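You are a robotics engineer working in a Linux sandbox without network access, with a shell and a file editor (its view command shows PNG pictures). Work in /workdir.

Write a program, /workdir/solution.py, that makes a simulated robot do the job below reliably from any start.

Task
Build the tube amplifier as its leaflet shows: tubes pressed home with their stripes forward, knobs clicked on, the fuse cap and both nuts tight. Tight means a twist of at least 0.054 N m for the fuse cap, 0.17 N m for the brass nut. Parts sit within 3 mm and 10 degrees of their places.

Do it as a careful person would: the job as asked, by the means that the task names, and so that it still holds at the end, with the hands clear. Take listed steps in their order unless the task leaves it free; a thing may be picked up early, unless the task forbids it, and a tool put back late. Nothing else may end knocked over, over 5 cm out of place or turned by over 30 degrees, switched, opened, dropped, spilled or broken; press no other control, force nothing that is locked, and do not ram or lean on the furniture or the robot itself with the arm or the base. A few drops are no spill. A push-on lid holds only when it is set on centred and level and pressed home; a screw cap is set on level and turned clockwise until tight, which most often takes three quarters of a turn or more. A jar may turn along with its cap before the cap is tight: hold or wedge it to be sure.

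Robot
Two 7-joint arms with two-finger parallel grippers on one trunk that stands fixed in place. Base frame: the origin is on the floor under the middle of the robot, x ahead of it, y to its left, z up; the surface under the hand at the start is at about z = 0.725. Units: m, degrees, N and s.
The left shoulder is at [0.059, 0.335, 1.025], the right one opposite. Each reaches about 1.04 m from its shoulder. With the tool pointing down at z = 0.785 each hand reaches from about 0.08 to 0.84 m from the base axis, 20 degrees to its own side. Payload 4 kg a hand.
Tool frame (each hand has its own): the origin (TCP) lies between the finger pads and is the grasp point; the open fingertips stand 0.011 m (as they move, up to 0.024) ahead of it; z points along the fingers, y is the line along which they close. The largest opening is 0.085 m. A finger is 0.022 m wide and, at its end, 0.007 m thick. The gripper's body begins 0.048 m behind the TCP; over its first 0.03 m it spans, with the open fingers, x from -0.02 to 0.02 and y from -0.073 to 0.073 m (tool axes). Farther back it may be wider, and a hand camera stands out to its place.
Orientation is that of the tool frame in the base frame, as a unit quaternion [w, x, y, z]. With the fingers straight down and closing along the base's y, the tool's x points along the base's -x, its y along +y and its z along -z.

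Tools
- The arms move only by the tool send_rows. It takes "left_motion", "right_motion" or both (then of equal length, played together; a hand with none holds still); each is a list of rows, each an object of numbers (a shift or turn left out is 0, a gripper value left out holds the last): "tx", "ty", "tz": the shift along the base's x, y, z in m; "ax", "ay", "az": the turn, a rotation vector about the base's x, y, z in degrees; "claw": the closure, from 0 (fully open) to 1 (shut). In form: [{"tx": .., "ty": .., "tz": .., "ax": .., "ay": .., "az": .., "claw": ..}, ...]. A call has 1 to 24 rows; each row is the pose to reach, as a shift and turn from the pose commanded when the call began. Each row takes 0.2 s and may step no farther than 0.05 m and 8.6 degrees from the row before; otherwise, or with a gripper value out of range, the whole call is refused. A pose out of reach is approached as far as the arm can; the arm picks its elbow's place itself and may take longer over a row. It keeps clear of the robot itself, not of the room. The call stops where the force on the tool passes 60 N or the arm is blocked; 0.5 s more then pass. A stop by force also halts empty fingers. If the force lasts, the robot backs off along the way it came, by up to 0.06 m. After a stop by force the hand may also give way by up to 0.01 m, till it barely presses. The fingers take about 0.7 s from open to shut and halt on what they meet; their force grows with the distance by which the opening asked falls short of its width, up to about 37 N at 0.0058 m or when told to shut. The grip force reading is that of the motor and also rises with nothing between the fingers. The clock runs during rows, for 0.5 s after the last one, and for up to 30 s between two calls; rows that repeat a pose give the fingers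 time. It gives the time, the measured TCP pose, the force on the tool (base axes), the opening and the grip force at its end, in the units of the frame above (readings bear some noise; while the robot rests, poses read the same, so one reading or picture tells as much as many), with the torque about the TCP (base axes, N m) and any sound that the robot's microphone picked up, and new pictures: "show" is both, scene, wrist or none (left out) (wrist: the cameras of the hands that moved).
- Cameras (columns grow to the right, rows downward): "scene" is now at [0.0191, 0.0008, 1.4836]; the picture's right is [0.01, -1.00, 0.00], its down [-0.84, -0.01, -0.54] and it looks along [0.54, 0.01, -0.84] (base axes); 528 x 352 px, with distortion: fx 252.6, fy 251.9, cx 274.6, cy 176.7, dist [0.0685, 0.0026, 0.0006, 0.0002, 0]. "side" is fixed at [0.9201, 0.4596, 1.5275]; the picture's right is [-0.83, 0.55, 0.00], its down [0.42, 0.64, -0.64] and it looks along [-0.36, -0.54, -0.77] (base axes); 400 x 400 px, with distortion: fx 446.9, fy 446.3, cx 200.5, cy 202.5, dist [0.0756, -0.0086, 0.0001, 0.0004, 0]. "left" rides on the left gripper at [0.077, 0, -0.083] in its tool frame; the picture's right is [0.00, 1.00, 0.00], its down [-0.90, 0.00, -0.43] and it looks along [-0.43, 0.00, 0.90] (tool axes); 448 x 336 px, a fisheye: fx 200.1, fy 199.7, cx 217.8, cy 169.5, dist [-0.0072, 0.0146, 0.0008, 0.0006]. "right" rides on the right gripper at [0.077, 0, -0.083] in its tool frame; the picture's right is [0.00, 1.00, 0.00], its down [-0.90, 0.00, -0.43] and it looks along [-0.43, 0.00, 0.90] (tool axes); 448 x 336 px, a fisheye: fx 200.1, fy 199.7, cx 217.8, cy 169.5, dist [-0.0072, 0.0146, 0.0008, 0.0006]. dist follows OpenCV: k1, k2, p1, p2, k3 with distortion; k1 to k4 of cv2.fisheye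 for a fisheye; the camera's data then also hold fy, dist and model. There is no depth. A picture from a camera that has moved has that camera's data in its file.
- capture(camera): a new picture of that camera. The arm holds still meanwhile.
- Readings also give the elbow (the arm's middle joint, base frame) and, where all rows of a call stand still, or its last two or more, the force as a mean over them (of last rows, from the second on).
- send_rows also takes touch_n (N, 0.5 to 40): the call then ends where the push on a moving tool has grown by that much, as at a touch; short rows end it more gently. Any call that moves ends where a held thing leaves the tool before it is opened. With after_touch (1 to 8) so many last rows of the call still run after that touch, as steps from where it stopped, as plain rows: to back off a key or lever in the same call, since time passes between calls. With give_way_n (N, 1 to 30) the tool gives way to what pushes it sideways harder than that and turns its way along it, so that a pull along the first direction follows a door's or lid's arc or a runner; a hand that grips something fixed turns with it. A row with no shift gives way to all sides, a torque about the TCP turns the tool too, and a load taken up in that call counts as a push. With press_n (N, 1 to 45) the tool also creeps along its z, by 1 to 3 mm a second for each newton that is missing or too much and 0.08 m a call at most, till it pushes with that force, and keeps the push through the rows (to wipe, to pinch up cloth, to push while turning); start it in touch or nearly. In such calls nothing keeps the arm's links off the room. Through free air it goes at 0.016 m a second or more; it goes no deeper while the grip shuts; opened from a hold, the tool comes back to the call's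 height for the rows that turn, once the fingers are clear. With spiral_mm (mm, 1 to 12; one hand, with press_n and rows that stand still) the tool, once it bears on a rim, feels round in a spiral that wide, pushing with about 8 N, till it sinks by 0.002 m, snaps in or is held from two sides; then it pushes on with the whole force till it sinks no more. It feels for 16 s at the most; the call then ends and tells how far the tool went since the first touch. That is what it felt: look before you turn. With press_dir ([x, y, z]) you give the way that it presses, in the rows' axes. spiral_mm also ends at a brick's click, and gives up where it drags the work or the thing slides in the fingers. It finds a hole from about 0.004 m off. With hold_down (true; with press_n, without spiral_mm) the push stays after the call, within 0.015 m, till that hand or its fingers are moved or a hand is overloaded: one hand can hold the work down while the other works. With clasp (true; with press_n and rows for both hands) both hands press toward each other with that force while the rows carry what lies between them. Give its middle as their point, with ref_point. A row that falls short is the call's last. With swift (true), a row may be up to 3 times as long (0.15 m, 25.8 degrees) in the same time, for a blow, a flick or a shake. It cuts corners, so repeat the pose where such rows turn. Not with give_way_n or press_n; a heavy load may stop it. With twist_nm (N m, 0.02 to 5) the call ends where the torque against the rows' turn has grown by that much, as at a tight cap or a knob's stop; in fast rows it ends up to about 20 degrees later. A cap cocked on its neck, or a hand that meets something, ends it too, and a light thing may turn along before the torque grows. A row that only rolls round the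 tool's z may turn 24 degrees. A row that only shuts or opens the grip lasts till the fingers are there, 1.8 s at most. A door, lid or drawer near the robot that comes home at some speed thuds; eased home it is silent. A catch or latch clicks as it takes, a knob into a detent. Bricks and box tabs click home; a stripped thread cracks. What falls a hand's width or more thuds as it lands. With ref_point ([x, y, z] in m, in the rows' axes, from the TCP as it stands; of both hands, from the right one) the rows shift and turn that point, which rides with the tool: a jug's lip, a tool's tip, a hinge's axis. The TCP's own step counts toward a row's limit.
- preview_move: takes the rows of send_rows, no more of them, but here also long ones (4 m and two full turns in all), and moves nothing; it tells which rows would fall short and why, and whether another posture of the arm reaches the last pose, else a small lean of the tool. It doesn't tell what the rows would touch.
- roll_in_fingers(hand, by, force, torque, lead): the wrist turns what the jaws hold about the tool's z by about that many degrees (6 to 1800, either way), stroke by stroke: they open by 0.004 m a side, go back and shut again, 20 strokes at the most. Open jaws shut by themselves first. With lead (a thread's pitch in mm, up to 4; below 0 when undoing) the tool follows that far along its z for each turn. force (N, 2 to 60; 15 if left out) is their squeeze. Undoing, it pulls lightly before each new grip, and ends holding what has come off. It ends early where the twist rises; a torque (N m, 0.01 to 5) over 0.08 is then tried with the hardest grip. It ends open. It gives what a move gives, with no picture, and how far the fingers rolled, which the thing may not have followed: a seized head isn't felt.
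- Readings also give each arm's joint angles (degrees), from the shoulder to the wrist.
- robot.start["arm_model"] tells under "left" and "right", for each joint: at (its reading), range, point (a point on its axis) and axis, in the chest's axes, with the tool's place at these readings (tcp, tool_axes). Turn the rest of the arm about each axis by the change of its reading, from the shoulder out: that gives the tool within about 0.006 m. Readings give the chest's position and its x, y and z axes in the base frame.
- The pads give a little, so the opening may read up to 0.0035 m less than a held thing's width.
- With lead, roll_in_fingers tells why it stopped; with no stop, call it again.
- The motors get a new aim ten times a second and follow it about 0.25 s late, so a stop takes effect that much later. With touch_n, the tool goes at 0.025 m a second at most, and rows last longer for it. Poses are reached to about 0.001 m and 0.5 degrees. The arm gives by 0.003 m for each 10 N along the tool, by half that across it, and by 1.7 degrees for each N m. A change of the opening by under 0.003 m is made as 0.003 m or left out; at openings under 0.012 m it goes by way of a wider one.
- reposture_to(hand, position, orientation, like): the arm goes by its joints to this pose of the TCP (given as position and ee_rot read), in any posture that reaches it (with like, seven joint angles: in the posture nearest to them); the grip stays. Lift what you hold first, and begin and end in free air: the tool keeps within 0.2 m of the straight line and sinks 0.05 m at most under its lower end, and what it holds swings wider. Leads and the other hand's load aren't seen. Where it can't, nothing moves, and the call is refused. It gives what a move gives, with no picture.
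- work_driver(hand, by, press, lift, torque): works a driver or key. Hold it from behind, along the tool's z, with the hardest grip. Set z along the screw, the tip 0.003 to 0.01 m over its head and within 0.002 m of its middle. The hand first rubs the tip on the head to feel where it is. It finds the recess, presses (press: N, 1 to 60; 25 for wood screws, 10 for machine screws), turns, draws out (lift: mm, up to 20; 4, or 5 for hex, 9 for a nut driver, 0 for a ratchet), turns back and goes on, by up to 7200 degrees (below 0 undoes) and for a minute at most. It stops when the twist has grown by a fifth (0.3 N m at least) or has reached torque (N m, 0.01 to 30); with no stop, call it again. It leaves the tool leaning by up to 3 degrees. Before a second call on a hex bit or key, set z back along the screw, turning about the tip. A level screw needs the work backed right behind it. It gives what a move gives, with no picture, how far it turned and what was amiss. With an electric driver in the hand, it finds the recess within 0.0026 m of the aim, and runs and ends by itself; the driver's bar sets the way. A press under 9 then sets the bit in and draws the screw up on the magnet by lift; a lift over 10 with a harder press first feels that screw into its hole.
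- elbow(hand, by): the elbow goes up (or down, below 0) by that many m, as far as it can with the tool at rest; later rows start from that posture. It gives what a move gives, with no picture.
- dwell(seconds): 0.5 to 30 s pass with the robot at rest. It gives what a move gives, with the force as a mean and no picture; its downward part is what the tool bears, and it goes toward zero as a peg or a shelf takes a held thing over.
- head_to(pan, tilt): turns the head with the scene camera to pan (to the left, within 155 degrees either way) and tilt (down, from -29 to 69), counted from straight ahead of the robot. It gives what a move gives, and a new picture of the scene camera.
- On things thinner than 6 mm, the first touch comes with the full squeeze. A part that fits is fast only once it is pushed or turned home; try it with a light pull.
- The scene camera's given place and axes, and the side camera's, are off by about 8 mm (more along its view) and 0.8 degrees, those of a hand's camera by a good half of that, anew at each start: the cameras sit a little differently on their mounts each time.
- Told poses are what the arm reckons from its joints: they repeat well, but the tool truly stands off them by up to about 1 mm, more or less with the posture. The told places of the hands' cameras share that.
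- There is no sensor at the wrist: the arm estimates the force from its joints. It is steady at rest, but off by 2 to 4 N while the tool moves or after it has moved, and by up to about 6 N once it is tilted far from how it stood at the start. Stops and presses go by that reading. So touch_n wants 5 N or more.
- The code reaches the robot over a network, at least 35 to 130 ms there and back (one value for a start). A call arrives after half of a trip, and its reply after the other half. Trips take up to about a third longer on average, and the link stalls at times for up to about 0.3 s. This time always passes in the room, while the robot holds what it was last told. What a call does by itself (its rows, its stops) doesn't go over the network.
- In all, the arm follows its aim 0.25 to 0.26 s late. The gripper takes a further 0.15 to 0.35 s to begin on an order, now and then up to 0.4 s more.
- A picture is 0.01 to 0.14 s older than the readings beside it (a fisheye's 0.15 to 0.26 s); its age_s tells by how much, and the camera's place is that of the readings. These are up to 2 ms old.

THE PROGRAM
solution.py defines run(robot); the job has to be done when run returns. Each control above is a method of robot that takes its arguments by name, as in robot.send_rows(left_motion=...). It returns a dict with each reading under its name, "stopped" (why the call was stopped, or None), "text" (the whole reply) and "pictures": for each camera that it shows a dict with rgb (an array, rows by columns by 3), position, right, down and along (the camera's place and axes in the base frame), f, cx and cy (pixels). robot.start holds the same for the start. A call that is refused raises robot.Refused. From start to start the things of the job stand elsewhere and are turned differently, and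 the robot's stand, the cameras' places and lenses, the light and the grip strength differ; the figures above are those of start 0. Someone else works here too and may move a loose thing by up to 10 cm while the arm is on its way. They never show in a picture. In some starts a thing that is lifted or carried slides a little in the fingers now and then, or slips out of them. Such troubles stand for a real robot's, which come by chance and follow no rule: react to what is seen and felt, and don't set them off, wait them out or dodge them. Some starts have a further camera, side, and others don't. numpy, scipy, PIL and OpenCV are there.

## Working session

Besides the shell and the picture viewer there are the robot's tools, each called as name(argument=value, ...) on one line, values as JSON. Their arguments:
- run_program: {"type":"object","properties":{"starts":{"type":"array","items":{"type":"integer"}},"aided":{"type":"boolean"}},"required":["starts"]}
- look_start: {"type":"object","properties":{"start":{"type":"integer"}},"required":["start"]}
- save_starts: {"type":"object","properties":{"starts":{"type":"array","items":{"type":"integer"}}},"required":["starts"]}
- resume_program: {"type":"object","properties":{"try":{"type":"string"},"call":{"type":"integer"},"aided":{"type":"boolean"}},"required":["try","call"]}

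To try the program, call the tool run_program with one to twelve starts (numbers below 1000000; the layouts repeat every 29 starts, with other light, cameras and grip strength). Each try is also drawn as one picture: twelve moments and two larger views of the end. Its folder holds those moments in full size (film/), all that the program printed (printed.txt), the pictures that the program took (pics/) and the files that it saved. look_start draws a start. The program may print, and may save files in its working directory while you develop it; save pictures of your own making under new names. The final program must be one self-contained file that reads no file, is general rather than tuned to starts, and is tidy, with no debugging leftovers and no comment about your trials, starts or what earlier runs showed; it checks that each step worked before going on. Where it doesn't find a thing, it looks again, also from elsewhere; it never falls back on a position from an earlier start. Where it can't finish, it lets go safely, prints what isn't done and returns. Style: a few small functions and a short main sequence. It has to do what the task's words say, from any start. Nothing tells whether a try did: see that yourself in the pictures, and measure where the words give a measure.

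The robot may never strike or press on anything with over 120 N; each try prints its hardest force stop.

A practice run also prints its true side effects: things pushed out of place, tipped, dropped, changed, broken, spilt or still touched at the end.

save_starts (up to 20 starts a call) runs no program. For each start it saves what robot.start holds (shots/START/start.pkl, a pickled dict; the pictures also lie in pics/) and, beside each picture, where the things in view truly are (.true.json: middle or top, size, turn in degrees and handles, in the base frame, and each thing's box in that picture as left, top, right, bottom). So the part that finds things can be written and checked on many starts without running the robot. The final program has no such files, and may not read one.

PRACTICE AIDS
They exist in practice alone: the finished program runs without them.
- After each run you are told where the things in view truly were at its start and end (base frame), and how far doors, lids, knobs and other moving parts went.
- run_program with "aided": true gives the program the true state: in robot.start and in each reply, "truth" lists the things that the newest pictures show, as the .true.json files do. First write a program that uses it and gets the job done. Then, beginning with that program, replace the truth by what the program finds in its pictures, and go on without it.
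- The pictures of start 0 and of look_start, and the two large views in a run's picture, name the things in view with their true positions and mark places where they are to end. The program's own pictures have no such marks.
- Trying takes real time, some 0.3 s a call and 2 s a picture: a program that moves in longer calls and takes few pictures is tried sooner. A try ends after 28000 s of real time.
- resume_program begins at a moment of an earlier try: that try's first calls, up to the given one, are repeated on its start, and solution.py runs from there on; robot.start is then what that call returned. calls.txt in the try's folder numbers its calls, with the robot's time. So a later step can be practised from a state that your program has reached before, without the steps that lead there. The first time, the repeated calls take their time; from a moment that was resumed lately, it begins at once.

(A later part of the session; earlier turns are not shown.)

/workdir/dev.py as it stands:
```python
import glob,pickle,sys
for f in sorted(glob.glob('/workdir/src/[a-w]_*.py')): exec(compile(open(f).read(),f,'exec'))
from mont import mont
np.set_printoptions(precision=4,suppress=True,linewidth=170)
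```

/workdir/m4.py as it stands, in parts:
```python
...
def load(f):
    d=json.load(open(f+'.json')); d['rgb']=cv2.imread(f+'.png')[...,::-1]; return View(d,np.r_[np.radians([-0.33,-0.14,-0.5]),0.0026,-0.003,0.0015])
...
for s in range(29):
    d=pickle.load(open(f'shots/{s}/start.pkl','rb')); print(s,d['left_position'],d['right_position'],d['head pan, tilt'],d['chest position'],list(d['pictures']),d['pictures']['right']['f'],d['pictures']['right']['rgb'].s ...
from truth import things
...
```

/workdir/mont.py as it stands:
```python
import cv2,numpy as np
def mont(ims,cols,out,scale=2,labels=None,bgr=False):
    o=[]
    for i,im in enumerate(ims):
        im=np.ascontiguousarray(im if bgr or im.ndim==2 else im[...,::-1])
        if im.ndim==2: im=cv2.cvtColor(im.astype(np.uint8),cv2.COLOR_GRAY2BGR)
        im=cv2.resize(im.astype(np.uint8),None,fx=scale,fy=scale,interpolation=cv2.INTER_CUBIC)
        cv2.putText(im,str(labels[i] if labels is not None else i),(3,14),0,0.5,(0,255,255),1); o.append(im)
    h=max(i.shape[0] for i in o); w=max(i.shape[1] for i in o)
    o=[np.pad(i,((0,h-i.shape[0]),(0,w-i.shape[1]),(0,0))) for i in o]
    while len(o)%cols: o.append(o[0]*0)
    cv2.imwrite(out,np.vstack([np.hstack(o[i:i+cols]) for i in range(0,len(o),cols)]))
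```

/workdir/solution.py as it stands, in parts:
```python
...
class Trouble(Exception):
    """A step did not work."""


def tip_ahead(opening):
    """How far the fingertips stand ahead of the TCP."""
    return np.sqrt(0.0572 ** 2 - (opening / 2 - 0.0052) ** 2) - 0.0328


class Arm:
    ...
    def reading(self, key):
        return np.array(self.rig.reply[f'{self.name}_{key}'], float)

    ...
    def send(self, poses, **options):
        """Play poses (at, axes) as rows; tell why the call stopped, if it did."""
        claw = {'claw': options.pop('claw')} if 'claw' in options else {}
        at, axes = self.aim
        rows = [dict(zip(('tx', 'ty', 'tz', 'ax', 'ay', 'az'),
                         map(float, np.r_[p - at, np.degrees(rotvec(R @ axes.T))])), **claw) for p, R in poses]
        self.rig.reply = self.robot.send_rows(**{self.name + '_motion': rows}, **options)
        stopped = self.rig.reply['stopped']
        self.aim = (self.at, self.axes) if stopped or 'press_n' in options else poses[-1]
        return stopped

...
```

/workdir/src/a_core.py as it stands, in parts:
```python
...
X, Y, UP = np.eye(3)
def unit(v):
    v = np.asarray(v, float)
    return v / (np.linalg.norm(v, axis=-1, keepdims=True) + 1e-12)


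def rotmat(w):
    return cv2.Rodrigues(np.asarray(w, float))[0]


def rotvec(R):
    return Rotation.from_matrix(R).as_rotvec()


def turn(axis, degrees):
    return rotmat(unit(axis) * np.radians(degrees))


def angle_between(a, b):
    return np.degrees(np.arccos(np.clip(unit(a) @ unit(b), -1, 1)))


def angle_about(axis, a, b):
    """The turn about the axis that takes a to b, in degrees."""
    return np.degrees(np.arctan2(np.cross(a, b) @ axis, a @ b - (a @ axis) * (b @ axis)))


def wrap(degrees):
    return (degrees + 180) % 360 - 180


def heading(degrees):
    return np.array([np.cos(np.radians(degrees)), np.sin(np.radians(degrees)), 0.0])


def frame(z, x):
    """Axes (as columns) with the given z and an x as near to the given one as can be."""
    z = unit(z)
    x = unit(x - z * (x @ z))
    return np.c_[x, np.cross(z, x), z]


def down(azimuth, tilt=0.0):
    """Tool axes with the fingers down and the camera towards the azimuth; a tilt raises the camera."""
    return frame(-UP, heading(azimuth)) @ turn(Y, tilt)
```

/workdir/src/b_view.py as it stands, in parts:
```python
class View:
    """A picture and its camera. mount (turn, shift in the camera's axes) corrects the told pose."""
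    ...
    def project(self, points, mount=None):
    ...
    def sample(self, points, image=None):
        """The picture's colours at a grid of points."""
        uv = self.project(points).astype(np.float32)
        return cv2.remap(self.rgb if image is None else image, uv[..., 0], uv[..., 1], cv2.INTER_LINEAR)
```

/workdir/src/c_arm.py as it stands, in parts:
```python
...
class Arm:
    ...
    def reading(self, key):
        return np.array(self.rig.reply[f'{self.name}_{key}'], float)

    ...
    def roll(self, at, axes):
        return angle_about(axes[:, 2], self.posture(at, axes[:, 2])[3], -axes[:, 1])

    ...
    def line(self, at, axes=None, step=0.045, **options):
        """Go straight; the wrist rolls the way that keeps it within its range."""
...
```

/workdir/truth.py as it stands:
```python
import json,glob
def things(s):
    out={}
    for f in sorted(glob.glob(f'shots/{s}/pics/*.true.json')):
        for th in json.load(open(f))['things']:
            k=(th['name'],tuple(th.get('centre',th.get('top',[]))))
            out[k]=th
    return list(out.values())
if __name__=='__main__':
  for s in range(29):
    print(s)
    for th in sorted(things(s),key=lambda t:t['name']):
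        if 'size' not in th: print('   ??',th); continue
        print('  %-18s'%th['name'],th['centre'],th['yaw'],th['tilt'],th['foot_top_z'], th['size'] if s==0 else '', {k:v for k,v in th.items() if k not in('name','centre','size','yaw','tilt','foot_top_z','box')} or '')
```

run_program(starts=[0])

```text
start 0: the program ran to its end; ended at 70 s after 37 calls; force stops 0; side effects: none; picture: runs/006_start0/film.png
truly, at the start (base frame, m): amplifier chassis middle [0.614, -0.002, 0.778], turned -90.0 degrees; transformer cover middle [0.55, 0.204, 0.755], turned 84.0 degrees; fuse middle [0.762, -0.243, 0.751], turned -90.0 degrees; guard plate middle [0.754, -0.003, 0.749], turned -90.0 degrees; spacer middle [0.565, -0.244, 0.752], turned 119.0 degrees; spacer middle [0.52, -0.214, 0.752], turned -91.0 degrees; large tube middle [0.766, 0.24, 0.787], turned -90.0 degrees; large tube middle [0.765, 0.176, 0.787], turned -90.0 degrees; small tube middle [0.623, 0.24, 0.752], turned 172.0 degrees; small tube middle [0.62, 0.178, 0.752], turned 177.0 degrees; brass nut middle [0.721, -0.22, 0.741], turned -43.0 degrees; brass nut middle [0.804, -0.261, 0.737], turned 131.0 degrees; amplifier knob middle [0.595, -0.186, 0.743], turned -125.0 degrees; amplifier knob middle [0.508, -0.089, 0.739], turned 14.0 degrees; amplifier knob middle [0.71, -0.264, 0.743], turned -21.0 degrees; fuse cap middle [0.613, -0.254, 0.745], turned 76.0 degrees
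truly, at the end (base frame, m): amplifier chassis middle [0.614, -0.002, 0.778], turned -90.0 degrees; transformer cover middle [0.55, 0.204, 0.755], turned 84.0 degrees; fuse middle [0.762, -0.243, 0.751], turned -90.0 degrees; guard plate middle [0.754, -0.003, 0.749], turned -90.0 degrees; spacer middle [0.565, -0.244, 0.752], turned 119.0 degrees; spacer middle [0.52, -0.214, 0.752], turned -91.0 degrees; large tube middle [0.766, 0.24, 0.787], turned -90.0 degrees; large tube middle [0.765, 0.176, 0.787], turned -90.0 degrees; small tube middle [0.623, 0.24, 0.752], turned 172.0 degrees; small tube middle [0.62, 0.178, 0.752], turned 177.0 degrees; brass nut middle [0.721, -0.22, 0.741], turned -43.0 degrees; brass nut middle [0.804, -0.261, 0.737], turned 131.0 degrees; amplifier knob middle [0.595, -0.186, 0.743], turned -125.0 degrees; amplifier knob middle [0.508, -0.089, 0.739], turned 14.0 degrees; amplifier knob middle [0.71, -0.264, 0.743], turned -21.0 degrees; fuse cap middle [0.613, -0.254, 0.745], turned 76.0 degrees
27.] model 0.420 -0 31 55 F [-1.1 -0.8  1.9] None
0.3mm t 50.9 err [ 1.  -0.1 -0.3] [ 0.   0.  -0.2] q [ 15.  41. -27. 112.  31.  35.  27.] model 0.420 -0 31 55 F [-1.1 -0.7  1.9] None
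0.3mm t 51.7 err [ 1.  -0.1 -0.3] [ 0.   0.  -0.2] q [ 15.  41. -27. 112.  31.  35.  27.] model 0.420 -0 31 55 F [-1.1 -0.7  1.8] None
w 0.085 0.085 0.1 53.3
[ 0.4001 -0.1002  0.7358] [-0.9 -0.7  1.5] stopped in row 1 (right hand): the force on the tool changed by as much as was asked; the commanded pose now lies on the row's line, as far along as the tool got 55.3 tip model 0.010565308715608152 0.010800000000000032
w 0.056 0.0566 0.0 57.5
[ 0.3998 -0.1     0.7449] [-0.1 -1.8  1.8] stopped in row 1 (right hand): the force on the tool changed by as much as was asked; the commanded pose now lies on the row's line, as far along as the tool got 59.1 tip model 0.019659508194416003 0.01990000000000003
w 0.03 0.0304 0.0 61.3
[ 0.4002 -0.0994  0.7486] [-1.2 -1.5  1.2] stopped in row 1 (right hand): the force on the tool changed by as much as was asked; the commanded pose now lies on the row's line, as far along as the tool got 62.8 tip model 0.023554236752883095 0.023600000000000065
w 0.01 0.0105 0.0 65.0
[ 0.4    -0.1007  0.7493] [-1.2 -1.4  1.9] stopped in row 1 (right hand): the force on the tool changed by as much as was asked; the commanded pose now lies on the row's line, as far along as the tool got 66.5 tip model 0.024399650348581672 0.02429999999999999
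w 0 0.0 28.1 68.4
[ 0.3995 -0.0993  0.749 ] [-0.4 -0.2  1.3] stopped in row 1 (right hand): the force on the tool changed by as much as was asked; the commanded pose now lies on the row's line, as far along as the tool got 69.9 tip model 0.024163145980537273 0.02400000000000002
, tilt: [0.6, 57.4]
hardest press of base, trunk or arm so far: 73 N
stops so far: 2
stopped in row 1 (right hand): the force on the tool changed by as much as was asked; the commanded pose now lies on the row's line, as far along as the tool got
['stopped', 'text', 't', 'left_position', 'left_ee_rot', 'left_contact_force', 'left_torque', 'left_width', 'left_grip_force', 'left_joint angles', 'left_elbow', 'right_position', 'right_ee_rot', 'right_contact_force', 'right_torque', 'right_width', 'right_grip_force', 'right_joint angles', 'right_elbow', "right joints allow a turn about the tool's z of", 'chest position', 'chest axes', 'head pan, tilt', 'hardest press of base, trunk or arm so far', 'stops so far', 'stopped in row 1 (right hand)', 'pictures']
```

```bash
cd /workdir; head -24 runs/006_start0/printed.txt | cut -c1-260
```

```text
park t 3.0 err [-0.3 -0.3 -0.3] [-0.2 -0.3  0.1] q [-25.   2. -11. 114.   0.  64. 103.] model 0.411 -0 64 103 F [1.3 1.5 0.8] None
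a t 6.1 err [-0.8 -0.2 -0.3] [ 0.2 -0.2 -0. ] q [-13.  22. -43.  95.  16.  69.  56.] model 0.500 -0 68 71 F [-0.2  0.  -0.3] None
elbow t 7.3 err [-0.2  0.1  0. ] [ 0.2 -0.   0.2] q [ -7.  20. -34.  95.  12.  69.  60.] model 0.502 -0 68 71 F [ 0.8 -1.7  0.8] None
0 0 t 10.5 err [-0.3  0.2 -0.7] [-0.2 -0.1  0.2] q [ 28.  52.  -8.  53.   6.  76. -34.] model 0.662 0 76 -32 F [-1.2 -0.4  1.2] None
-120 0 t 14.4 err [ 0.1 -0.2 -0.4] [-0.1  0.1 -0.3] q [  39.   52.   19.   54.  -15.   77. -143.] model 0.663 -0 76 -152 F [-0.1  0.7 -0.2] None
150 0 t 22.4 err [-0.6 -0.1  0.1] [ 0.3  0.1 -0. ] q [-21.  47. -46.  78.  34.  70. 122.] model 0.572 -0 63 147 F [-0.7  0.   1.5] None
-90 20 t 29.8 err [-0.5  0.2  0.2] [-0.2 -0.  -0. ] q [  65.   53.   18.   54.   -2.   90. -142.] model 0.661 11 92 -149 F [ 0.8 -0.1  0.9] None
90 70 t 35.5 err [0. 0. 0.] [0. 0. 0.] q [-34.  53. -68. 124.   2.  13.  35.] model 0.352 -79 50 109 F [ 0.1 -2.7  0.4] stopped in row 21 (right hand): the arm was blocked (upper arm on something outside); the commanded pose is now the measured one
45 70 t 39.1 err [0. 0. 0.] [0. 0. 0.] q [-35.  53. -70. 133. -34.  -6.  -3.] model 0.302 -99 47 54 F [ 1.3 -2.3 -1.2] stopped in row 11 (right hand): the arm was blocked (upper arm on something outside); the commanded pose is now the measured one
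0 20 t 41.5 err [0.8 0.1 0.9] [ 0.1 -0.   0.1] q [-1. 39. -6. 81.  8. 40. -9.] model 0.562 2 40 -5 F [ 0.2  1.  -0.3] None
90 0 t 44.5 err [-0.3 -0.5  0.1] [-0.1 -0.1  0. ] q [ 14.  38. -29. 112.  30.  38.  28.] model 0.422 0 34 55 F [-0.4 -0.2  1.7] None
p t 45.3 err [-0.7 -0.2 -0.5] [-0.1  0.1 -0.2] q [ 15.  41. -27. 112.  31.  35.  27.] model 0.419 0 31 55 F [ 0.8 -1.3  0.8] None
corr t 46.1 err [ 0.7 -0.2  1.1] [ 0.   0.  -0.2] q [ 15.  40. -27. 112.  31.  35.  27.] model 0.420 -0 31 55 F [ 0.6 -0.8 -0.3] None
corr t 46.9 err [ 0.1 -0.1 -0.8] [0.  0.  0.3] q [ 15.  41. -27. 112.  31.  34.  27.] model 0.419 -0 30 56 F [ 0.2 -1.7 -0.4] None
corr t 47.6 err [-0.1  0.9  0.6] [ 0.   0.  -0.2] q [ 16.  40. -27. 112.  31.  35.  27.] model 0.420 -0 31 55 F [ 0.3 -1.3  1. ] None
corr t 48.5 err [ 0.  -0.2 -0.5] [ 0.   0.  -0.2] q [ 15.  41. -27. 112.  31.  34.  27.] model 0.419 -0 30 55 F [-0.5 -0.1  0.9] None
0.3mm t 49.3 err [ 0.1 -0.1 -0.3] [ 0.   0.  -0.2] q [ 15.  41. -27. 112.  31.  34.  27.] model 0.419 0 31 55 F [-0.6  0.   0.9] None
0.3mm t 50.1 err [ 1.1 -0.2 -0.2] [ 0.   0.  -0.2] q [ 15.  41. -27. 112.  31.  35.  27.] model 0.420 -0 31 55 F [-1.1 -0.8  1.9] None
0.3mm t 50.9 err [ 1.  -0.1 -0.3] [ 0.   0.  -0.2] q [ 15.  41. -27. 112.  31.  35.  27.] model 0.420 -0 31 55 F [-1.1 -0.7  1.9] None
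0.3mm t 51.7 err [ 1.  -0.1 -0.3] [ 0.   0.  -0.2] q [ 15.  41. -27. 112.  31.  35.  27.] model 0.420 -0 31 55 F [-1.1 -0.7  1.8] None
w 0.085 0.085 0.1 53.3
[ 0.4001 -0.1002  0.7358] [-0.9 -0.7  1.5] stopped in row 1 (right hand): the force on the tool changed by as much as was asked; the commanded pose now lies on the row's line, as far along as the tool got 55.3 tip model 0.010565308715608152 0.01080000000000003
w 0.056 0.0566 0.0 57.5
[ 0.3998 -0.1     0.7449] [-0.1 -1.8  1.8] stopped in row 1 (right hand): the force on the tool changed by as much as was asked; the commanded pose now lies on the row's line, as far along as the tool got 59.1 tip model 0.019659508194416003 0.01990000000000003
```

```bash
cd /workdir; cat > fake.py <<'E'
class Kinematics:
    def __init__(self, model, chest):
        self.at = np.radians(model['at'])
        self.low, self.high = np.radians(model['range']).T
        self.points = np.array(model['point']) + chest
        self.axes = unit(model['axis'])
        self.tcp = np.array(model['tcp']) + chest
        self.tool = frame(np.array(model['tool_axes'][2]),np.array(model['tool_axes'][0]))
    def forward(self, q):
        R, t, points, axes = np.eye(3), np.zeros(3), [], []
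        for point, axis, angle in zip(self.points, self.axes, q - self.at):
            points.append(R @ point + t)
            axes.append(R @ axis)
            R = R @ rotmat(axis * angle)
            t = points[-1] - R @ point
        return R @ self.tcp + t, R @ self.tool, np.array(points), np.array(axes)
    def follow(self, q, p, R, steps=12,W=np.ones(7)):
        for _ in range(steps):
            at, axes_now, points, axes = self.forward(q)
            error = np.r_[p - at, 0.3 * cv2.Rodrigues(R @ axes_now.T)[0].ravel()]
            if np.abs(error).max() < 3e-4: break
            J = np.r_[np.cross(axes, at - points).T, 0.3 * axes.T]
            step = W*(J.T @ np.linalg.solve((J*W) @ J.T + 2e-4 * np.eye(6), error))
            q = q + step * min(1.0, 0.3 / np.abs(step).max())
        return q, np.abs(error).max()
class Fake:
    def __init__(s,start):
        s.start=pickle.load(open(f'shots/{start}/start.pkl','rb')); s.r=dict(s.start)
        s.K={h:Kinematics(s.start['arm_model'][h],np.array(s.start['chest position'])) for h in('left','right')}
        s.q={h:s.K[h].at.copy() for h in s.K}
    def send_rows(s,**kw):
        for h in s.K:
            if h+'_motion' in kw:
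                p0,R0=s.K[h].forward(s.q[h])[:2]
                for r in kw[h+'_motion']:
                    s.q[h],e=s.K[h].follow(s.q[h],p0+[r['tx'],r['ty'],r['tz']],rotmat(np.radians([r['ax'],r['ay'],r['az']]))@R0)
                p,R,P,_=s.K[h].forward(s.q[h])
                s.r[h+'_position']=p; s.r[h+'_ee_rot']=np.roll(Rotation.from_matrix(R).as_quat(),1); s.r[h+'_joint angles']=np.degrees(s.q[h]); s.r[h+'_elbow']=P[3]
        return dict(s.r)
E
cat > m5.py <<'E'
exec(open('dev.py').read()); exec(open('fake.py').read())
class Rig:
    def __init__(s,robot):
        s.robot=robot; s.reply=robot.start; s.left=Arm(s,'left'); s.right=Arm(s,'right')
F=Fake(0); g=Rig(F); a=g.right
g.left.line(np.array([0.35,0.40,1.0]),down(-90)); print(g.left.reading('joint angles').round(), '[-25.   2. -11. 114.   0.  64. 103.]')
a.line(np.array([0.45,-0.2,1.0]),down(90)); print(a.reading('joint angles').round(),'[-13.  22. -43.  95.  16.  69.  56.]')
F.q['right']=np.radians([ -7,20,-34,95,12,69,60.])
T=[[28,52,-8,53,6,76,-34],[39,52,19,54,-15,77,-143],[-21,47,-46,78,34,70,122],[65,53,18,54,-2,90,-142],[-34,53,-68,124,2,13,35]]
for (p,az,t),tr in zip((([0.6,0,0.9],0,0),([0.6,0,0.9],-120,0),([0.6,-0.3,0.9],150,0),([0.4,0.1,0.9],-90,20),([0.4,-0.1,0.9],90,70)),T):
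    a.line(np.array(p),down(az,t)); print(a.reading('joint angles').round(),tr,a.reading('elbow'))
    F.q['right']=np.radians(tr)
print(F.K['right'].forward(np.radians([-34,53,-68,124,2,13,35]))[2])
# wall from the scene pictures
ims=[]
for s in (0,1,18,26):
    d=pickle.load(open(f'shots/{s}/start.pkl','rb')); v=View(d['pictures']['scene'],np.zeros(6))
    xs,ys=np.arange(1.1,0.1,-0.0025),np.arange(0.75,-0.85,-0.0025)
    G=np.stack(np.broadcast_arrays(xs[:,None],ys[None],0.725),-1); im=v.sample(G).astype(np.uint8)
    for y in np.arange(-0.8,0.71,0.1): cv2.putText(im,'|%.1f'%y,(int((0.75-y)/0.0025)-2,395),0,0.35,(255,255,0))
    for x in np.arange(0.2,1.01,0.1): cv2.putText(im,'_%.1f'%x,(0,int((1.1-x)/0.0025)),0,0.35,(255,255,0))
    ims.append(im)
mont(ims,2,'v/a.png',1.2)
E
python3 m5.py
```

```text
[-25.   2. -11. 113.   1.  64. 103.] [-25.   2. -11. 114.   0.  64. 103.]
[-13.  22. -44.  95.  16.  70.  56.] [-13.  22. -43.  95.  16.  69.  56.]
[ 28.  51.  -8.  54.   6.  75. -35.] [28, 52, -8, 53, 6, 76, -34] [ 0.3534 -0.1832  1.288 ]
[  39.   51.   18.   56.  -15.   74. -143.] [39, 52, 19, 54, -15, 77, -143] [ 0.3185 -0.1299  1.2894]
[-22.  48. -48.  78.  35.  70. 122.] [-21, 47, -46, 78, 34, 70, 122] [ 0.342  -0.4525  1.3119]
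[  66.   52.   18.   57.   -1.   89. -142.] [65, 53, 18, 54, -2, 90, -142] [ 0.2033 -0.0283  1.2805]
[-54.  83. -77. 125.  19.  20.  78.] [-34, 53, -68, 124, 2, 13, 35] [ 0.2976 -0.6722  1.0842]
[[ 0.0599 -0.33    0.8962]
 [ 0.0569 -0.3344  1.0246]
 [ 0.1926 -0.4337  1.1512]
 [ 0.3303 -0.5237  1.2826]
 [ 0.3734 -0.3566  1.1654]
 [ 0.3961 -0.2737  1.1036]
 [ 0.3959 -0.1462  0.9949]]
```

View /workdir/v/a.png

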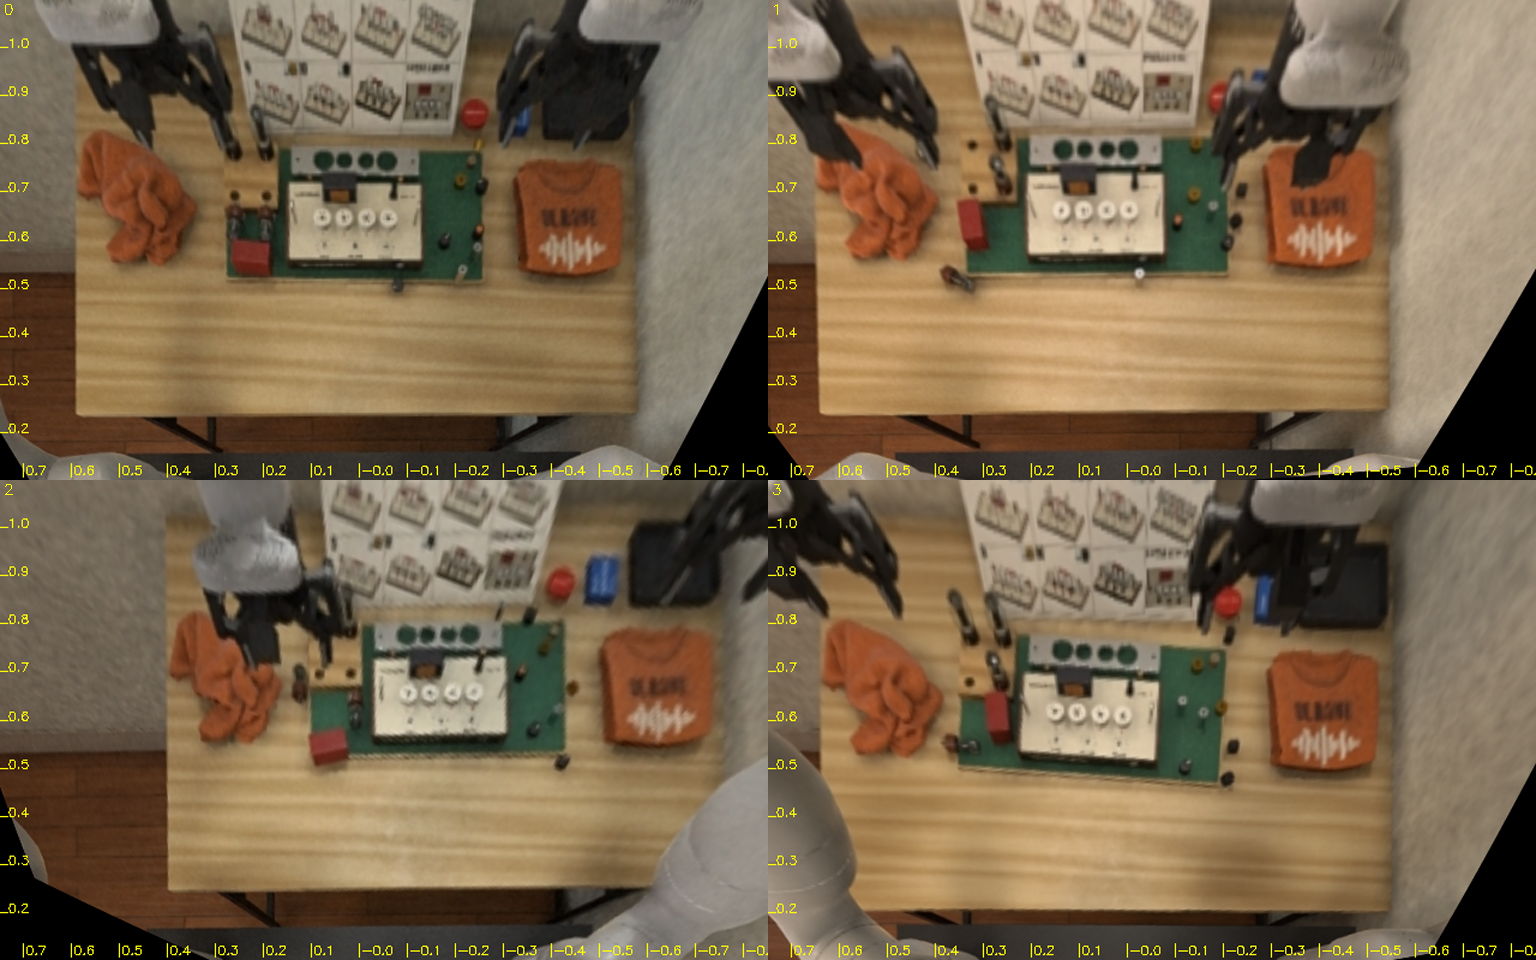

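```bash
cd /workdir
cat > src/c_arm.py <<'E'


UPPER_ARM, FOREARM, HAND = 0.4208, 0.3143, 0.3095
CAMERA_AT, CAMERA_ALONG = np.array([0.0778, 0, -0.0825]), unit([-0.431, 0, 0.902])
MAX_OPENING = 0.085


class Trouble(Exception):
    """A step did not work."""


def tip_ahead(opening):
    """How far the fingertips stand ahead of the TCP."""
    return np.sqrt(0.0572 ** 2 - (opening / 2 - 0.0052) ** 2) - 0.0327


class Arm:
    """One arm with its gripper and camera. aim is the pose last commanded."""

    def __init__(self, cell, name):
        self.cell, self.robot, self.name = cell, cell.robot, name
        self.side = 1 if name == 'left' else -1
        self.shoulder = np.array([0.059, 0.335 * self.side, 1.025])
        self.model = self.robot.start['arm_model'][name]
        self.mount = np.zeros(6)
        self.aim = self.at, self.axes

    def reading(self, key):
        return np.array(self.cell.reply[f'{self.name}_{key}'], float)

    @property
    def at(self):
        return self.reading('position')

    @property
    def axes(self):
        return Rotation.from_quat(np.roll(self.reading('ee_rot'), -1)).as_matrix()

    @property
    def opening(self):
        return float(self.reading('width'))

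    def forward(self, joints):
        """The tool's pose at these joint angles."""
        R, shift = np.eye(3), np.zeros(3)
        for point, axis, angle in zip(self.model['point'], self.model['axis'], joints - self.model['at']):
            pivot = R @ point + shift
            R = R @ turn(axis, angle)
            shift = pivot - R @ point
        x, _, z = np.array(self.model['tool_axes'])
        return R @ self.model['tcp'] + shift + self.robot.start['chest position'], R @ frame(z, x)

    def joints_for(self, at, axes):
        """Joint angles with the elbow up, and the distance from shoulder to wrist."""
        reach = at - HAND * axes[:, 2] - self.shoulder
        span = np.linalg.norm(reach)
        across = unit([-reach[1], reach[0], 0])
        fold = np.arccos(np.clip((span ** 2 - UPPER_ARM ** 2 - FOREARM ** 2) / (2 * UPPER_ARM * FOREARM), -1, 1))
        lean = np.arccos(reach[2] / span) - np.arctan2(FOREARM * np.sin(fold), UPPER_ARM + FOREARM * np.cos(fold))
        forearm = rotmat(across * (lean + fold))[:, 2]
        hinge = unit(cross(forearm, axes[:, 2]))
        return np.array([-self.side * np.degrees(np.arctan2(reach[1], reach[0])), np.degrees(lean), 0, np.degrees(fold),
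                         self.side * angle_about(forearm, across, hinge), angle_between(forearm, axes[:, 2]),
                         self.side * angle_about(axes[:, 2], hinge, -axes[:, 1])]), span

    def strain(self, at, axes):
        """0 for an easy pose, growing towards the arm's limits, and infinite beyond them."""
        joints, span = self.joints_for(at, axes)
        wrist = at - HAND * axes[:, 2]
        used = np.array([(span - 0.67) / 0.058, (joints[3] - 120) / 20, (abs(joints[4]) - 120) / 40,
                         (joints[5] - 100) / 13, (30 - joints[5]) / 20, (abs(joints[6]) - 125) / 40,
                         (self.cell.wall + 0.14 - wrist[1]) / 0.05, (-0.12 - self.side * wrist[1]) / 0.18])
        return np.inf if used.max() > 1 else float(np.sum(np.maximum(used, 0) ** 2))

    def send(self, poses, **options):
        """Play poses (at, axes) as rows; tell why the call stopped, if it did."""
        claw = {'claw': options.pop('claw')} if 'claw' in options else {}
        at, axes = self.aim
        rows = [dict(zip(('tx', 'ty', 'tz', 'ax', 'ay', 'az'),
                         map(float, np.r_[p - at, np.degrees(rotvec(R @ axes.T))])), **claw) for p, R in poses]
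        self.cell.reply = self.robot.send_rows(**{self.name + '_motion': rows}, **options)
        stopped = self.cell.reply['stopped']
        self.aim = (self.at, self.axes) if stopped or 'press_n' in options else poses[-1]
        return stopped

    def line(self, at, axes=None, step=0.04, **options):
        """Go straight, turning by less than half a turn."""
        at0, axes0 = self.aim
        spin = rotvec((axes0 if axes is None else axes) @ axes0.T)
        count = int(np.ceil(max(np.linalg.norm(at - at0) / step, np.degrees(np.linalg.norm(spin)) / 8, 1)))
        poses = [(at0 + s * (at - at0), rotmat(s * spin) @ axes0) for s in np.arange(1, count + 1) / count]
        for first in range(0, count, 24):
            stopped = self.send(poses[first:first + 24], **options)
            if stopped:
                return stopped

    def swing(self, at, axes):
        """Go through free air by the joints, elbow up, in pieces that keep the tool near the straight line."""
        at0, axes0 = self.aim
        now, goal = self.reading('joint angles'), self.joints_for(at, axes)[0]
        if np.abs(goal - now)[[2, 4, 6]].max() < 20 and angle_between(axes0[:, 2], axes[:, 2]) < 15:
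            return self.line(at, axes)
        middle, middle_axes = self.forward((now + goal) / 2)
        if np.linalg.norm(middle - (at0 + at) / 2) > 0.04 and np.abs(goal - now).max() > 30:
            self.reposture((at0 + at) / 2, middle_axes, (now + goal) / 2)
            return self.swing(at, axes)
        self.reposture(at, axes, goal)

    def reposture(self, at, axes, like):
        quaternion = np.roll(Rotation.from_matrix(axes).as_quat(), 1)
        self.cell.reply = self.robot.reposture_to(hand=self.name, position=at.tolist(), orientation=quaternion.tolist(),
                                                  like=like.tolist())
        self.aim = (self.at, self.axes) if self.cell.reply['stopped'] else (at, axes)

    def set_opening(self, opening):
        self.send([self.aim], claw=float(np.clip(1 - opening / MAX_OPENING, 0, 1)))
        return self.opening

    def picture(self):
        return View(self.robot.capture(camera=self.name)['pictures'][self.name], self.mount)

    def viewpoint(self, target, distance, azimuth=None, slant=0.0):
        """A pose that shows the target, the camera leaning towards the azimuth by about slant, or the easiest such."""
        best = (np.inf, None)
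        for turned in range(0, 360, 15):
            for lean in (-10, 0, 10, 20, 30, 40):
                axes = down(turned, 25.5 - lean)
                at = target - axes @ (CAMERA_AT + CAMERA_ALONG * distance)
                off = 0 if azimuth is None else wrap(turned - azimuth) / 30
                cost = off ** 2 + ((lean - slant) / 12) ** 2
                if cost < best[0]:
                    best = min(best, (cost + 2 * self.strain(at, axes), (at, axes)), key=lambda c: c[0])
        return best[1]
E
python3 - <<'E'
s=open('src/a_core.py').read()
s=s.replace('''def rotmat(w):''','''def cross(a, b):
    return np.array([a[1] * b[2] - a[2] * b[1], a[2] * b[0] - a[0] * b[2], a[0] * b[1] - a[1] * b[0]])


def rotmat(w):''').replace('np.cross(a, b) @','cross(a, b) @').replace('np.cross(z, x)','cross(z, x)')
open('src/a_core.py','w').write(s)
E
cat > src/d_chassis.py <<'E'


# The chassis's frame: origin on its top plate amid the sockets, x to the right, y to the back.
TABLE_Z, MAT_Z, DECK_Z = 0.725, 0.735, 0.770
DECK_X, DECK_FRONT, DECK_BACK = 0.130, -0.0704, 0.0800
SOCKETS = [np.array([x, 0, 0.014]) for x in (-0.0645, -0.0222, 0.0222, 0.0645)]
SHAFTS = [np.array([x, -0.047, 0]) for x in (-0.061, 0, 0.061)]
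STUDS = [np.array([x, 0, 0.051]) for x in (-0.117, 0.117)]
FUSE_HOLDER = np.array([0.0752, 0.0553, 0.022])
TRANSFORMER = np.array([-0.032, 0.058, 0.036])

PIN_HOLES = np.array([0.0093 * heading(a) for a in np.arange(22.5, 360, 45)])
DIAL_TICKS = np.array([0.0155 * heading(a) for a in np.arange(-45, 226, 27)])
SPOTS = ([(p, PIN_HOLES, 0.04) for p in SOCKETS] + [(p, DIAL_TICKS, 0.012) for p in SHAFTS]
         + [(np.array([p[0], -0.0216, 0]), np.zeros((1, 3)), 0.06) for p in SOCKETS])
EDGES = ([(np.array([s * DECK_X, y, 0]), s * X) for s in (-1, 1) for y in np.r_[-0.06:-0.01:4j, 0.015:0.07:4j]]
         + [(np.array([x, DECK_FRONT, 0]), -Y) for x in np.r_[-0.12:-0.08:3j, -0.042:-0.022:2j, 0.022:0.042:2j, 0.08:0.12:3j]]
         + [(np.array([x, DECK_BACK, 0]), Y) for x in np.r_[-0.12:-0.09:3j, 0.02:0.12:7j]])


def plane_grid(at, axes, half_x, half_y, cell):
    """Points of a plane; rows run along its y, columns along its x."""
    xs, ys = (np.arange(-round(h / cell), round(h / cell) + 1) * cell for h in (half_x, half_y))
    return at + xs[None, :, None] * axes[:, 0] + ys[:, None, None] * axes[:, 1]


def match_pattern(image, grid, pattern, half, yaws):
    """The best place and yaw of pattern(x, y) in a picture of a level grid, and its score."""
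    cell = grid[0, 1, 0] - grid[0, 0, 0]
    best = (-np.inf,)
    for yaw in yaws:
        local = plane_grid(np.zeros(3), turn(UP, -yaw), half, half, cell)
        template = pattern(local[..., 0], local[..., 1]).astype(np.float32)
        score = cv2.filter2D(image, -1, template / np.abs(template).sum(), borderType=cv2.BORDER_CONSTANT)
        if score.max() > best[0]:
            best = (score.max(), grid[np.unravel_index(score.argmax(), score.shape)], yaw)
    return best


def deck_pattern(x, y):
    """Light where the top plate is, dark just round it and at the transformer and the fuse holder."""
    outside = np.maximum(np.abs(x) - DECK_X, np.maximum(DECK_FRONT - y, y - DECK_BACK))
    dark = (((outside > 0) & (outside < 0.012)) | (np.hypot(x - FUSE_HOLDER[0], y - FUSE_HOLDER[1]) < 0.009)
            | ((np.abs(x - TRANSFORMER[0]) < 0.034) & (np.abs(y - TRANSFORMER[1]) < 0.02)))
    light = (outside < 0) & ~dark & ((outside > -0.02) | (y > 0.025))
    return light / light.sum() - dark / dark.sum()


def search_chassis(view, near, reach, yaws, cell):
    grid = plane_grid(np.r_[near[:2], DECK_Z], np.eye(3), reach + 0.17, reach + 0.17, cell)
    blue = view.sample(grid)[..., 2]
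    _, at, yaw = match_pattern(np.minimum(blue / np.percentile(blue, 93), 1), grid, deck_pattern, 0.17, yaws)
    return at, turn(UP, yaw)


def find_spot(view, at, axes, dots, least, reach):
    """The pixel where a group of dark dots best fits, near a point of the chassis."""
    cell, margin = 0.0003, np.abs(dots).max() + 0.004
    grid = plane_grid(at, axes, margin + reach, margin + reach, cell)
    patch = np.log(view.sample(grid)[..., 1] + 8)
    darkness = np.clip(cv2.GaussianBlur(patch, (0, 0), 7) - cv2.GaussianBlur(patch, (0, 0), 2), -3 * least, 5 * least)
    middle, n = len(grid) // 2, int(reach / cell)
    shifts = np.round(dots[:, :2] / cell).astype(int) + middle
    score = np.mean([darkness[v - n:v + n + 1, u - n:u + n + 1] for u, v in shifts], 0)
    v, u = np.unravel_index(score.argmax(), score.shape)
    if score.max() > least and 0 < min(u, v) and max(u, v) < 2 * n:
        weight = np.maximum(score - 0.8 * score.max(), 0) * (np.hypot(*np.ogrid[-v:2 * n + 1 - v, -u:2 * n + 1 - u]) < 4)
        v, u = (np.array(ndimage.center_of_mass(weight)) - n) * cell
        return view.project(at + axes @ [u, v, 0])


def find_edge(view, at, outward, along, reach):
    """The pixel where the light top plate ends, and the edge's normal in the picture."""
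    grid = plane_grid(at, np.c_[outward, along], reach + 0.002, 0.004, 0.0002)
    profile = ((view.sample(grid)[..., 2] / 255) ** 2.2).mean(0)
    drop = -ndimage.gaussian_filter1d(profile, 3, order=1)
    i = drop.argmax()
    if 9 < i < len(drop) - 10 and profile[i + 10] < 0.7 * profile[i - 10] and profile[i - 10] > 0.03:
        point = grid[len(grid) // 2, i]
        tangent = unit(view.project(point + 0.002 * along) - view.project(point))
        return view.project(point), np.array([-tangent[1], tangent[0]])


def chassis_marks(view, pose, reach):
    """Rows (point of the chassis, its pixel, the direction in which that pixel is known)."""
    at, axes = pose
    rows = []
    for point, dots, least in SPOTS:
        pixel = find_spot(view, at + axes @ point, axes, dots, least, reach) if view.shows(at + axes @ point) else None
        if pixel is not None:
            rows += [np.r_[point, pixel, direction] for direction in np.eye(2) * (1.5 if len(dots) > 1 else 1)]
    for point, outward in EDGES:
        if view.shows(at + axes @ point):
            found = find_edge(view, at + axes @ point, axes @ outward, axes @ cross(UP, outward), reach)
            rows += [np.r_[point, found[0], 0.6 * found[1]]] if found else []
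    return np.reshape(rows, (-1, 7))


def fit_chassis(sightings, pose, spread, mounts=()):
    """The pose that fits the sightings (view, marks) best; the cameras' mounts that are given are fitted in place.
    spread tells how far the pose may turn and shift. Also gives which marks agree."""
    def posed(x):
        return pose[0] + x[3:6], rotmat(x[:3]) @ pose[1]

    def misses(x):
        at, axes = posed(x)
        for i, mount in enumerate(mounts):
            mount[:] = x[6 + 6 * i:12 + 6 * i]
        return np.concatenate([np.sum((view.project(at + m[:, :3] @ axes.T) - m[:, 3:5]) * m[:, 5:], 1)
                               for view, m in sightings])

    scale = np.r_[spread, np.tile([0.01] * 3 + [0.005] * 3, len(mounts))]
    x = np.r_[np.zeros(6), np.ravel(mounts)]
    for tolerance in (3.0, 0.5):
        weights = 1 / np.sqrt(1 + (misses(x) / (4 * tolerance)) ** 2)
        for _ in range(4):
            x = optimize.least_squares(lambda x: np.r_[weights * misses(x), 0.4 * x / scale], x, x_scale=scale, method='lm').x
            weights = 1 / np.sqrt(1 + (misses(x) / tolerance) ** 2)
    return posed(x), np.abs(misses(x)) < 1.0
E
python3 - <<'E'
s=open('src/b_view.py').read()
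s+='''
    def shows(self, points):
        """Whether points lie well inside the picture."""
        uv = self.project(points)
        inside = (uv > 4).all(-1) & (uv < np.array(self.rgb.shape[1::-1]) - 5).all(-1)
        return inside & ((np.linalg.norm(uv - self.centre, axis=-1) < 205) | (not self.fisheye))
'''
open('src/b_view.py','w').write(s)
E
cat > m6.py <<'E'
exec(open('dev.py').read()); exec(open('fake.py').read())
import time
from truth import things
class Cell:
    wall=-0.52
    def __init__(s,robot):
        s.robot=robot; s.reply=robot.start; s.left=Arm(s,'left'); s.right=Arm(s,'right')
g=Cell(Fake(0))
for a in (g.left,g.right):
    for p,R in (([0.5,0,0.9],down(30,20)),([0.4,0.1,0.8],down(-70*a.side,70))):
        q,sp=a.joints_for(np.array(p),R); P,RR=a.forward(q); print(q.round(),sp,P-p,np.degrees(rotvec(RR@R.T)),a.strain(np.array(p),R))
t=time.time();print(g.left.viewpoint(np.array([0.6,-0.15,0.77]),0.22,90,10),time.time()-t)
for s in range(29):
    d=pickle.load(open(f'shots/{s}/start.pkl','rb')); v=View(d['pictures']['scene'],np.zeros(6))
    t=time.time(); at,R=search_chassis(v,np.array([0.53,-0.03]),0.25,range(0,360,5),0.004)
    T=[t for t in things(s) if t['name']=='amplifier chassis'][0]
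    print(s,np.round((at+R@[0,0.005,0]-T['centre'])[:2]*1000),round(wrap(angle_about(UP,X,R[:,0])-T['yaw'])),end=' | ')
print(time.time()-t)
S=pickle.load(open('runs/005_start0/shots.pkl','rb'))
mount=np.zeros(6); V=[View(s['pic'],mount) for s in S[:12]]
pose=(np.array([0.6,0.01,0.77]),turn(UP,-88)); t=time.time()
sg=[]
for v in V:
    p=search_chassis(v,pose[0],0.03,np.arange(-94,-82,2),0.002); sg.append((v,chassis_marks(v,p,0.005)))
print(time.time()-t)
LOOSE=np.array([0.05,0.05,0.1,0.03,0.03,0.01])
for it in range(2):
    pose,ok=fit_chassis(sg,pose,LOOSE,[mount]); print(pose[0],np.degrees(rotvec(pose[1]@turn(UP,90))),np.degrees(mount[:3]),mount[3:]*1000,ok.sum(),len(ok),time.time()-t)
    sg=[(v,chassis_marks(v,pose,0.0025)) for v in V]
print([len(m) for v,m in sg])
E
python3 m6.py
```

```text
[ 48.  38.   0.  85.  24.  56. -91.] 0.5477391412922739 [-0.0001 -0.0058 -0.0006] [ 0.0014  0.0002 -0.0006] 0.0
[  -9.   68.    0.  140. -109.   77. -152.] 0.2720258887433944 [ 0.0014 -0.0058 -0.0007] [ 0.0062 -0.0036  0.0019] 1.4431691261755544
[ 39.  29.   0. 100.   6.  31. -14.] 0.4786388616514639 [-0.0001  0.0062 -0.0005] [-0.003   0.0066 -0.0016] 0.0
[  34.   64.    0.  132. -146.   83. -170.] 0.3141336230296381 [ 0.0006  0.0057 -0.0006] [ 0.0035 -0.0079 -0.0053] inf
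(array([ 0.6   , -0.1239,  0.8843]), array([[ 0.    ,  1.    , -0.    ],
       [ 0.9969, -0.    , -0.0785],
       [-0.0785,  0.    , -0.9969]])) 0.023667097091674805
0 [-11.  12.] 0 | 1 [ 6. 14.] 0 | 2 [-2. 13.] 3 | 3 [11.  2.] 2 | 4 [32.  5.] 0 | 5 [ 4. 14.] 0 | 6 [32. 16.] 2 | 7 [-14.   0.] -1 | 8 [-7. 13.] -2 | 9 [13. -1.] 0 | 10 [ 8. 10.] 0 | 11 [-14.   9.] 1 | 12 [ 1. -7.] 0 | 13 [ 4. -4.] 0 | 14 [24.  4.] -2 | 15 [-20.  10.] 0 | 16 [-18.  -0.] 0 | 17 [-12.  -5.] 0 | 18 [  2. -10.] 0 | 19 [9. 4.] -1 | 20 [23. -5.] 0 | 21 [15. -4.] 2 | 22 [1. 2.] 1 | 23 [-6. -6.] -1 | 24 [1. 8.] 1 | 25 [-14.  12.] 2 | 26 [15.  4.] -2 | 27 [10. -0.] 0 | 28 [ 6. 10.] 3 | 0.977942943572998
2.0326592922210693
[ 0.6077 -0.0013  0.7703] [-0.0254 -0.0858 -0.1961] [-0.1552  0.018  -0.3169] [ 1.9676 -2.2236  1.1493] 645 667 2.5890438556671143
[ 0.6077 -0.0013  0.7703] [-0.0052 -0.0726 -0.2184] [-0.1449  0.0298 -0.2976] [ 1.913  -2.1879  1.1606] 646 668 3.7342686653137207
[57, 57, 54, 57, 56, 58, 57, 56, 54, 56, 57, 49]
```

```bash
cd /workdir; cat > src/x_explore.py <<'E'
import time, pickle
np.set_printoptions(precision=4,suppress=True,linewidth=170)
class Cell:
    wall=-0.56
    def __init__(s,robot):
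        s.robot=robot; s.reply=robot.start; s.left=Arm(s,'left'); s.right=Arm(s,'right')
T0=time.time()
def rep(a,tag):
    p,R=a.aim
    print(tag,'t',a.cell.reply['t'],'real %.1f'%(time.time()-T0),'err',np.round((a.at-p)*1000,1),np.round(np.degrees(rotvec(a.axes@R.T)),1),'q',a.reading('joint angles').round(),a.joints_for(p,R)[0].round(),a.cell.reply['stopped'])
def run(robot):
    g=Cell(robot); a=g.right; b=g.left; S=[]
    def snap(c,tag): 
        S.append((tag,robot.capture(camera=c.name)['pictures'][c.name],(a.at,a.axes),(b.at,b.axes)))
    b.swing(np.array([0.42,0.12,0.95]),down(0)); rep(b,'b')
    R=frame(unit([0,1,-0.6]),UP); a.swing(np.array([0.42,0.12,0.99])-R@(CAMERA_AT+CAMERA_ALONG*0.26),R); rep(a,'a')
    snap(a,'side')
    b.swing(b.aim[0],down(90)); rep(b,'b'); snap(a,'front')
    b.set_opening(0.024); snap(a,'front24')
    b.set_opening(0.085); b.swing(np.array([0.35,0.38,1.0]),down(-90)); rep(b,'park')
    a.swing(np.array([0.45,-0.2,0.95]),down(0,40)); rep(a,'a')
    for az,t,d in ((0,25,0.145),(90,45,0.14)):
        R=down(az,t); a.swing(np.array([0.561,-0.062,0.775])-R@(CAMERA_AT+CAMERA_ALONG*0.2),R)
        a.line(np.array([0.561,-0.062,0.775])-R@(CAMERA_AT+turn(Y,22)@CAMERA_ALONG*d*0.9)+[0,0,0.02]); rep(a,'shaft'); snap(a,'shaft')
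        a.line(a.aim[0]+[0,0,0.1])
    R=down(0,62)
    for y in (-0.16,-0.05,0.05):
        a.swing(np.array([0.86,y,0.80])-R@(CAMERA_AT+CAMERA_ALONG*0.19),R); rep(a,'leaf'); snap(a,'leaf')
    pickle.dump(S,open('shots.pkl','wb'))
E
cat src/[a-w]_*.py src/x_explore.py > solution.py
```

```text
(no output)
```

run_program(starts=[0], aided=true)

```text
start 0: the program ran to its end; ended at 94 s after 31 calls; force stops 0; side effects: none; picture: runs/007_start0/film.png
truly, at the start (base frame, m): amplifier chassis middle [0.614, -0.002, 0.778], turned -90.0 degrees; transformer cover middle [0.55, 0.204, 0.755], turned 84.0 degrees; fuse middle [0.762, -0.243, 0.751], turned -90.0 degrees; guard plate middle [0.754, -0.003, 0.749], turned -90.0 degrees; spacer middle [0.565, -0.244, 0.752], turned 119.0 degrees; spacer middle [0.52, -0.214, 0.752], turned -91.0 degrees; large tube middle [0.766, 0.24, 0.787], turned -90.0 degrees; large tube middle [0.765, 0.176, 0.787], turned -90.0 degrees; small tube middle [0.623, 0.24, 0.752], turned 172.0 degrees; small tube middle [0.62, 0.178, 0.752], turned 177.0 degrees; brass nut middle [0.721, -0.22, 0.741], turned -43.0 degrees; brass nut middle [0.804, -0.261, 0.737], turned 131.0 degrees; amplifier knob middle [0.595, -0.186, 0.743], turned -125.0 degrees; amplifier knob middle [0.508, -0.089, 0.739], turned 14.0 degrees; amplifier knob middle [0.71, -0.264, 0.743], turned -21.0 degrees; fuse cap middle [0.613, -0.254, 0.745], turned 76.0 degrees
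truly, at the end (base frame, m): amplifier chassis middle [0.614, -0.002, 0.778], turned -90.0 degrees; transformer cover middle [0.55, 0.204, 0.755], turned 84.0 degrees; fuse middle [0.762, -0.243, 0.751], turned -90.0 degrees; guard plate middle [0.754, -0.003, 0.749], turned -90.0 degrees; spacer middle [0.565, -0.244, 0.752], turned 119.0 degrees; spacer middle [0.52, -0.214, 0.752], turned -91.0 degrees; large tube middle [0.766, 0.24, 0.787], turned -90.0 degrees; large tube middle [0.765, 0.176, 0.787], turned -90.0 degrees; small tube middle [0.623, 0.24, 0.752], turned 173.0 degrees; small tube middle [0.62, 0.178, 0.752], turned 178.0 degrees; brass nut middle [0.721, -0.22, 0.741], turned -43.0 degrees; brass nut middle [0.804, -0.261, 0.737], turned 131.0 degrees; amplifier knob middle [0.595, -0.186, 0.743], turned -125.0 degrees; amplifier knob middle [0.508, -0.089, 0.739], turned 14.0 degrees; amplifier knob middle [0.71, -0.264, 0.743], turned -21.0 degrees; fuse cap middle [0.613, -0.254, 0.745], turned 76.0 degrees
b t 10.1 real 4.2 err [0.2 0.2 0.5] [ 0.2  0.  -0.1] q [ 31.  20.   2. 100.  -0.  60. -30.] [ 31.  21.   0. 100.   0.  60. -31.] None
a t 16.6 real 7.5 err [0.3 0.4 0. ] [-0.  -0.1  0.1] q [ 10.  15.  -2. 109. -68.  64. 116.] [ 12.  15.   0. 109. -69.  64. 116.] None
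b t 22.0 real 11.9 err [-0.3  0.3  0. ] [ 0.1 -0.2  0.2] q [  31.   20.    1.  101.   -0.   59. -120.] [  31.   21.    0.  100.    0.   60. -121.] None
park t 37.3 real 20.7 err [-0.2 -0.2 -0.2] [ 0.  -0.2 -0.1] q [-11.   1.  -1. 114.   0.  64. 100.] [ -9.   2.   0. 114.   0.  64.  99.] None
a t 51.5 real 27.3 err [0.5 0.1 0.5] [0.1 0.1 0. ] q [  37.    6.    3.  138.   87.   20. -114.] [  35.    7.    0.  137.   87.   22. -115.] None
shaft t 56.0 real 29.6 err [-0.1 -0.1  0.6] [0. 0. 0.] q [ 52.  36.  13. 117.  43.  13. -84.] [  43.   36.    0.  116.   61.   19. -100.] None
shaft t 70.1 real 38.7 err [ 2.5 -2.2  2.2] [ 0.3 -0.6 -0.1] q [ -6.  55.  -4.  95. -59.  52. 141.] [ -3.  55.   0.  95. -61.  54. 141.] None
leaf t 89.8 real 53.1 err [ 0.2 -0.3  0.1] [-0.3 -0.3 -0.2] q [  17.   54.   -6.   99.  148.   40. -160.] [  21.   54.    0.   99.  149.   38. -164.] None
leaf t 91.7 real 55.1 err [ 0.1 -0.1 -0.6] [-0.4 -0.3 -0.1] q [  30.   58.   -4.   88.  128.   39. -147.] [  32.   58.    0.   88.  127.   36. -149.] None
leaf t 93.7 real 56.7 err [-0.4  0.8 -0.1] [-0.3 -0.3 -0. ] q [  40.   63.   -1.   74.  107.   37. -132.] [  40.   63.    0.   73.  105.   36. -131.] None
```

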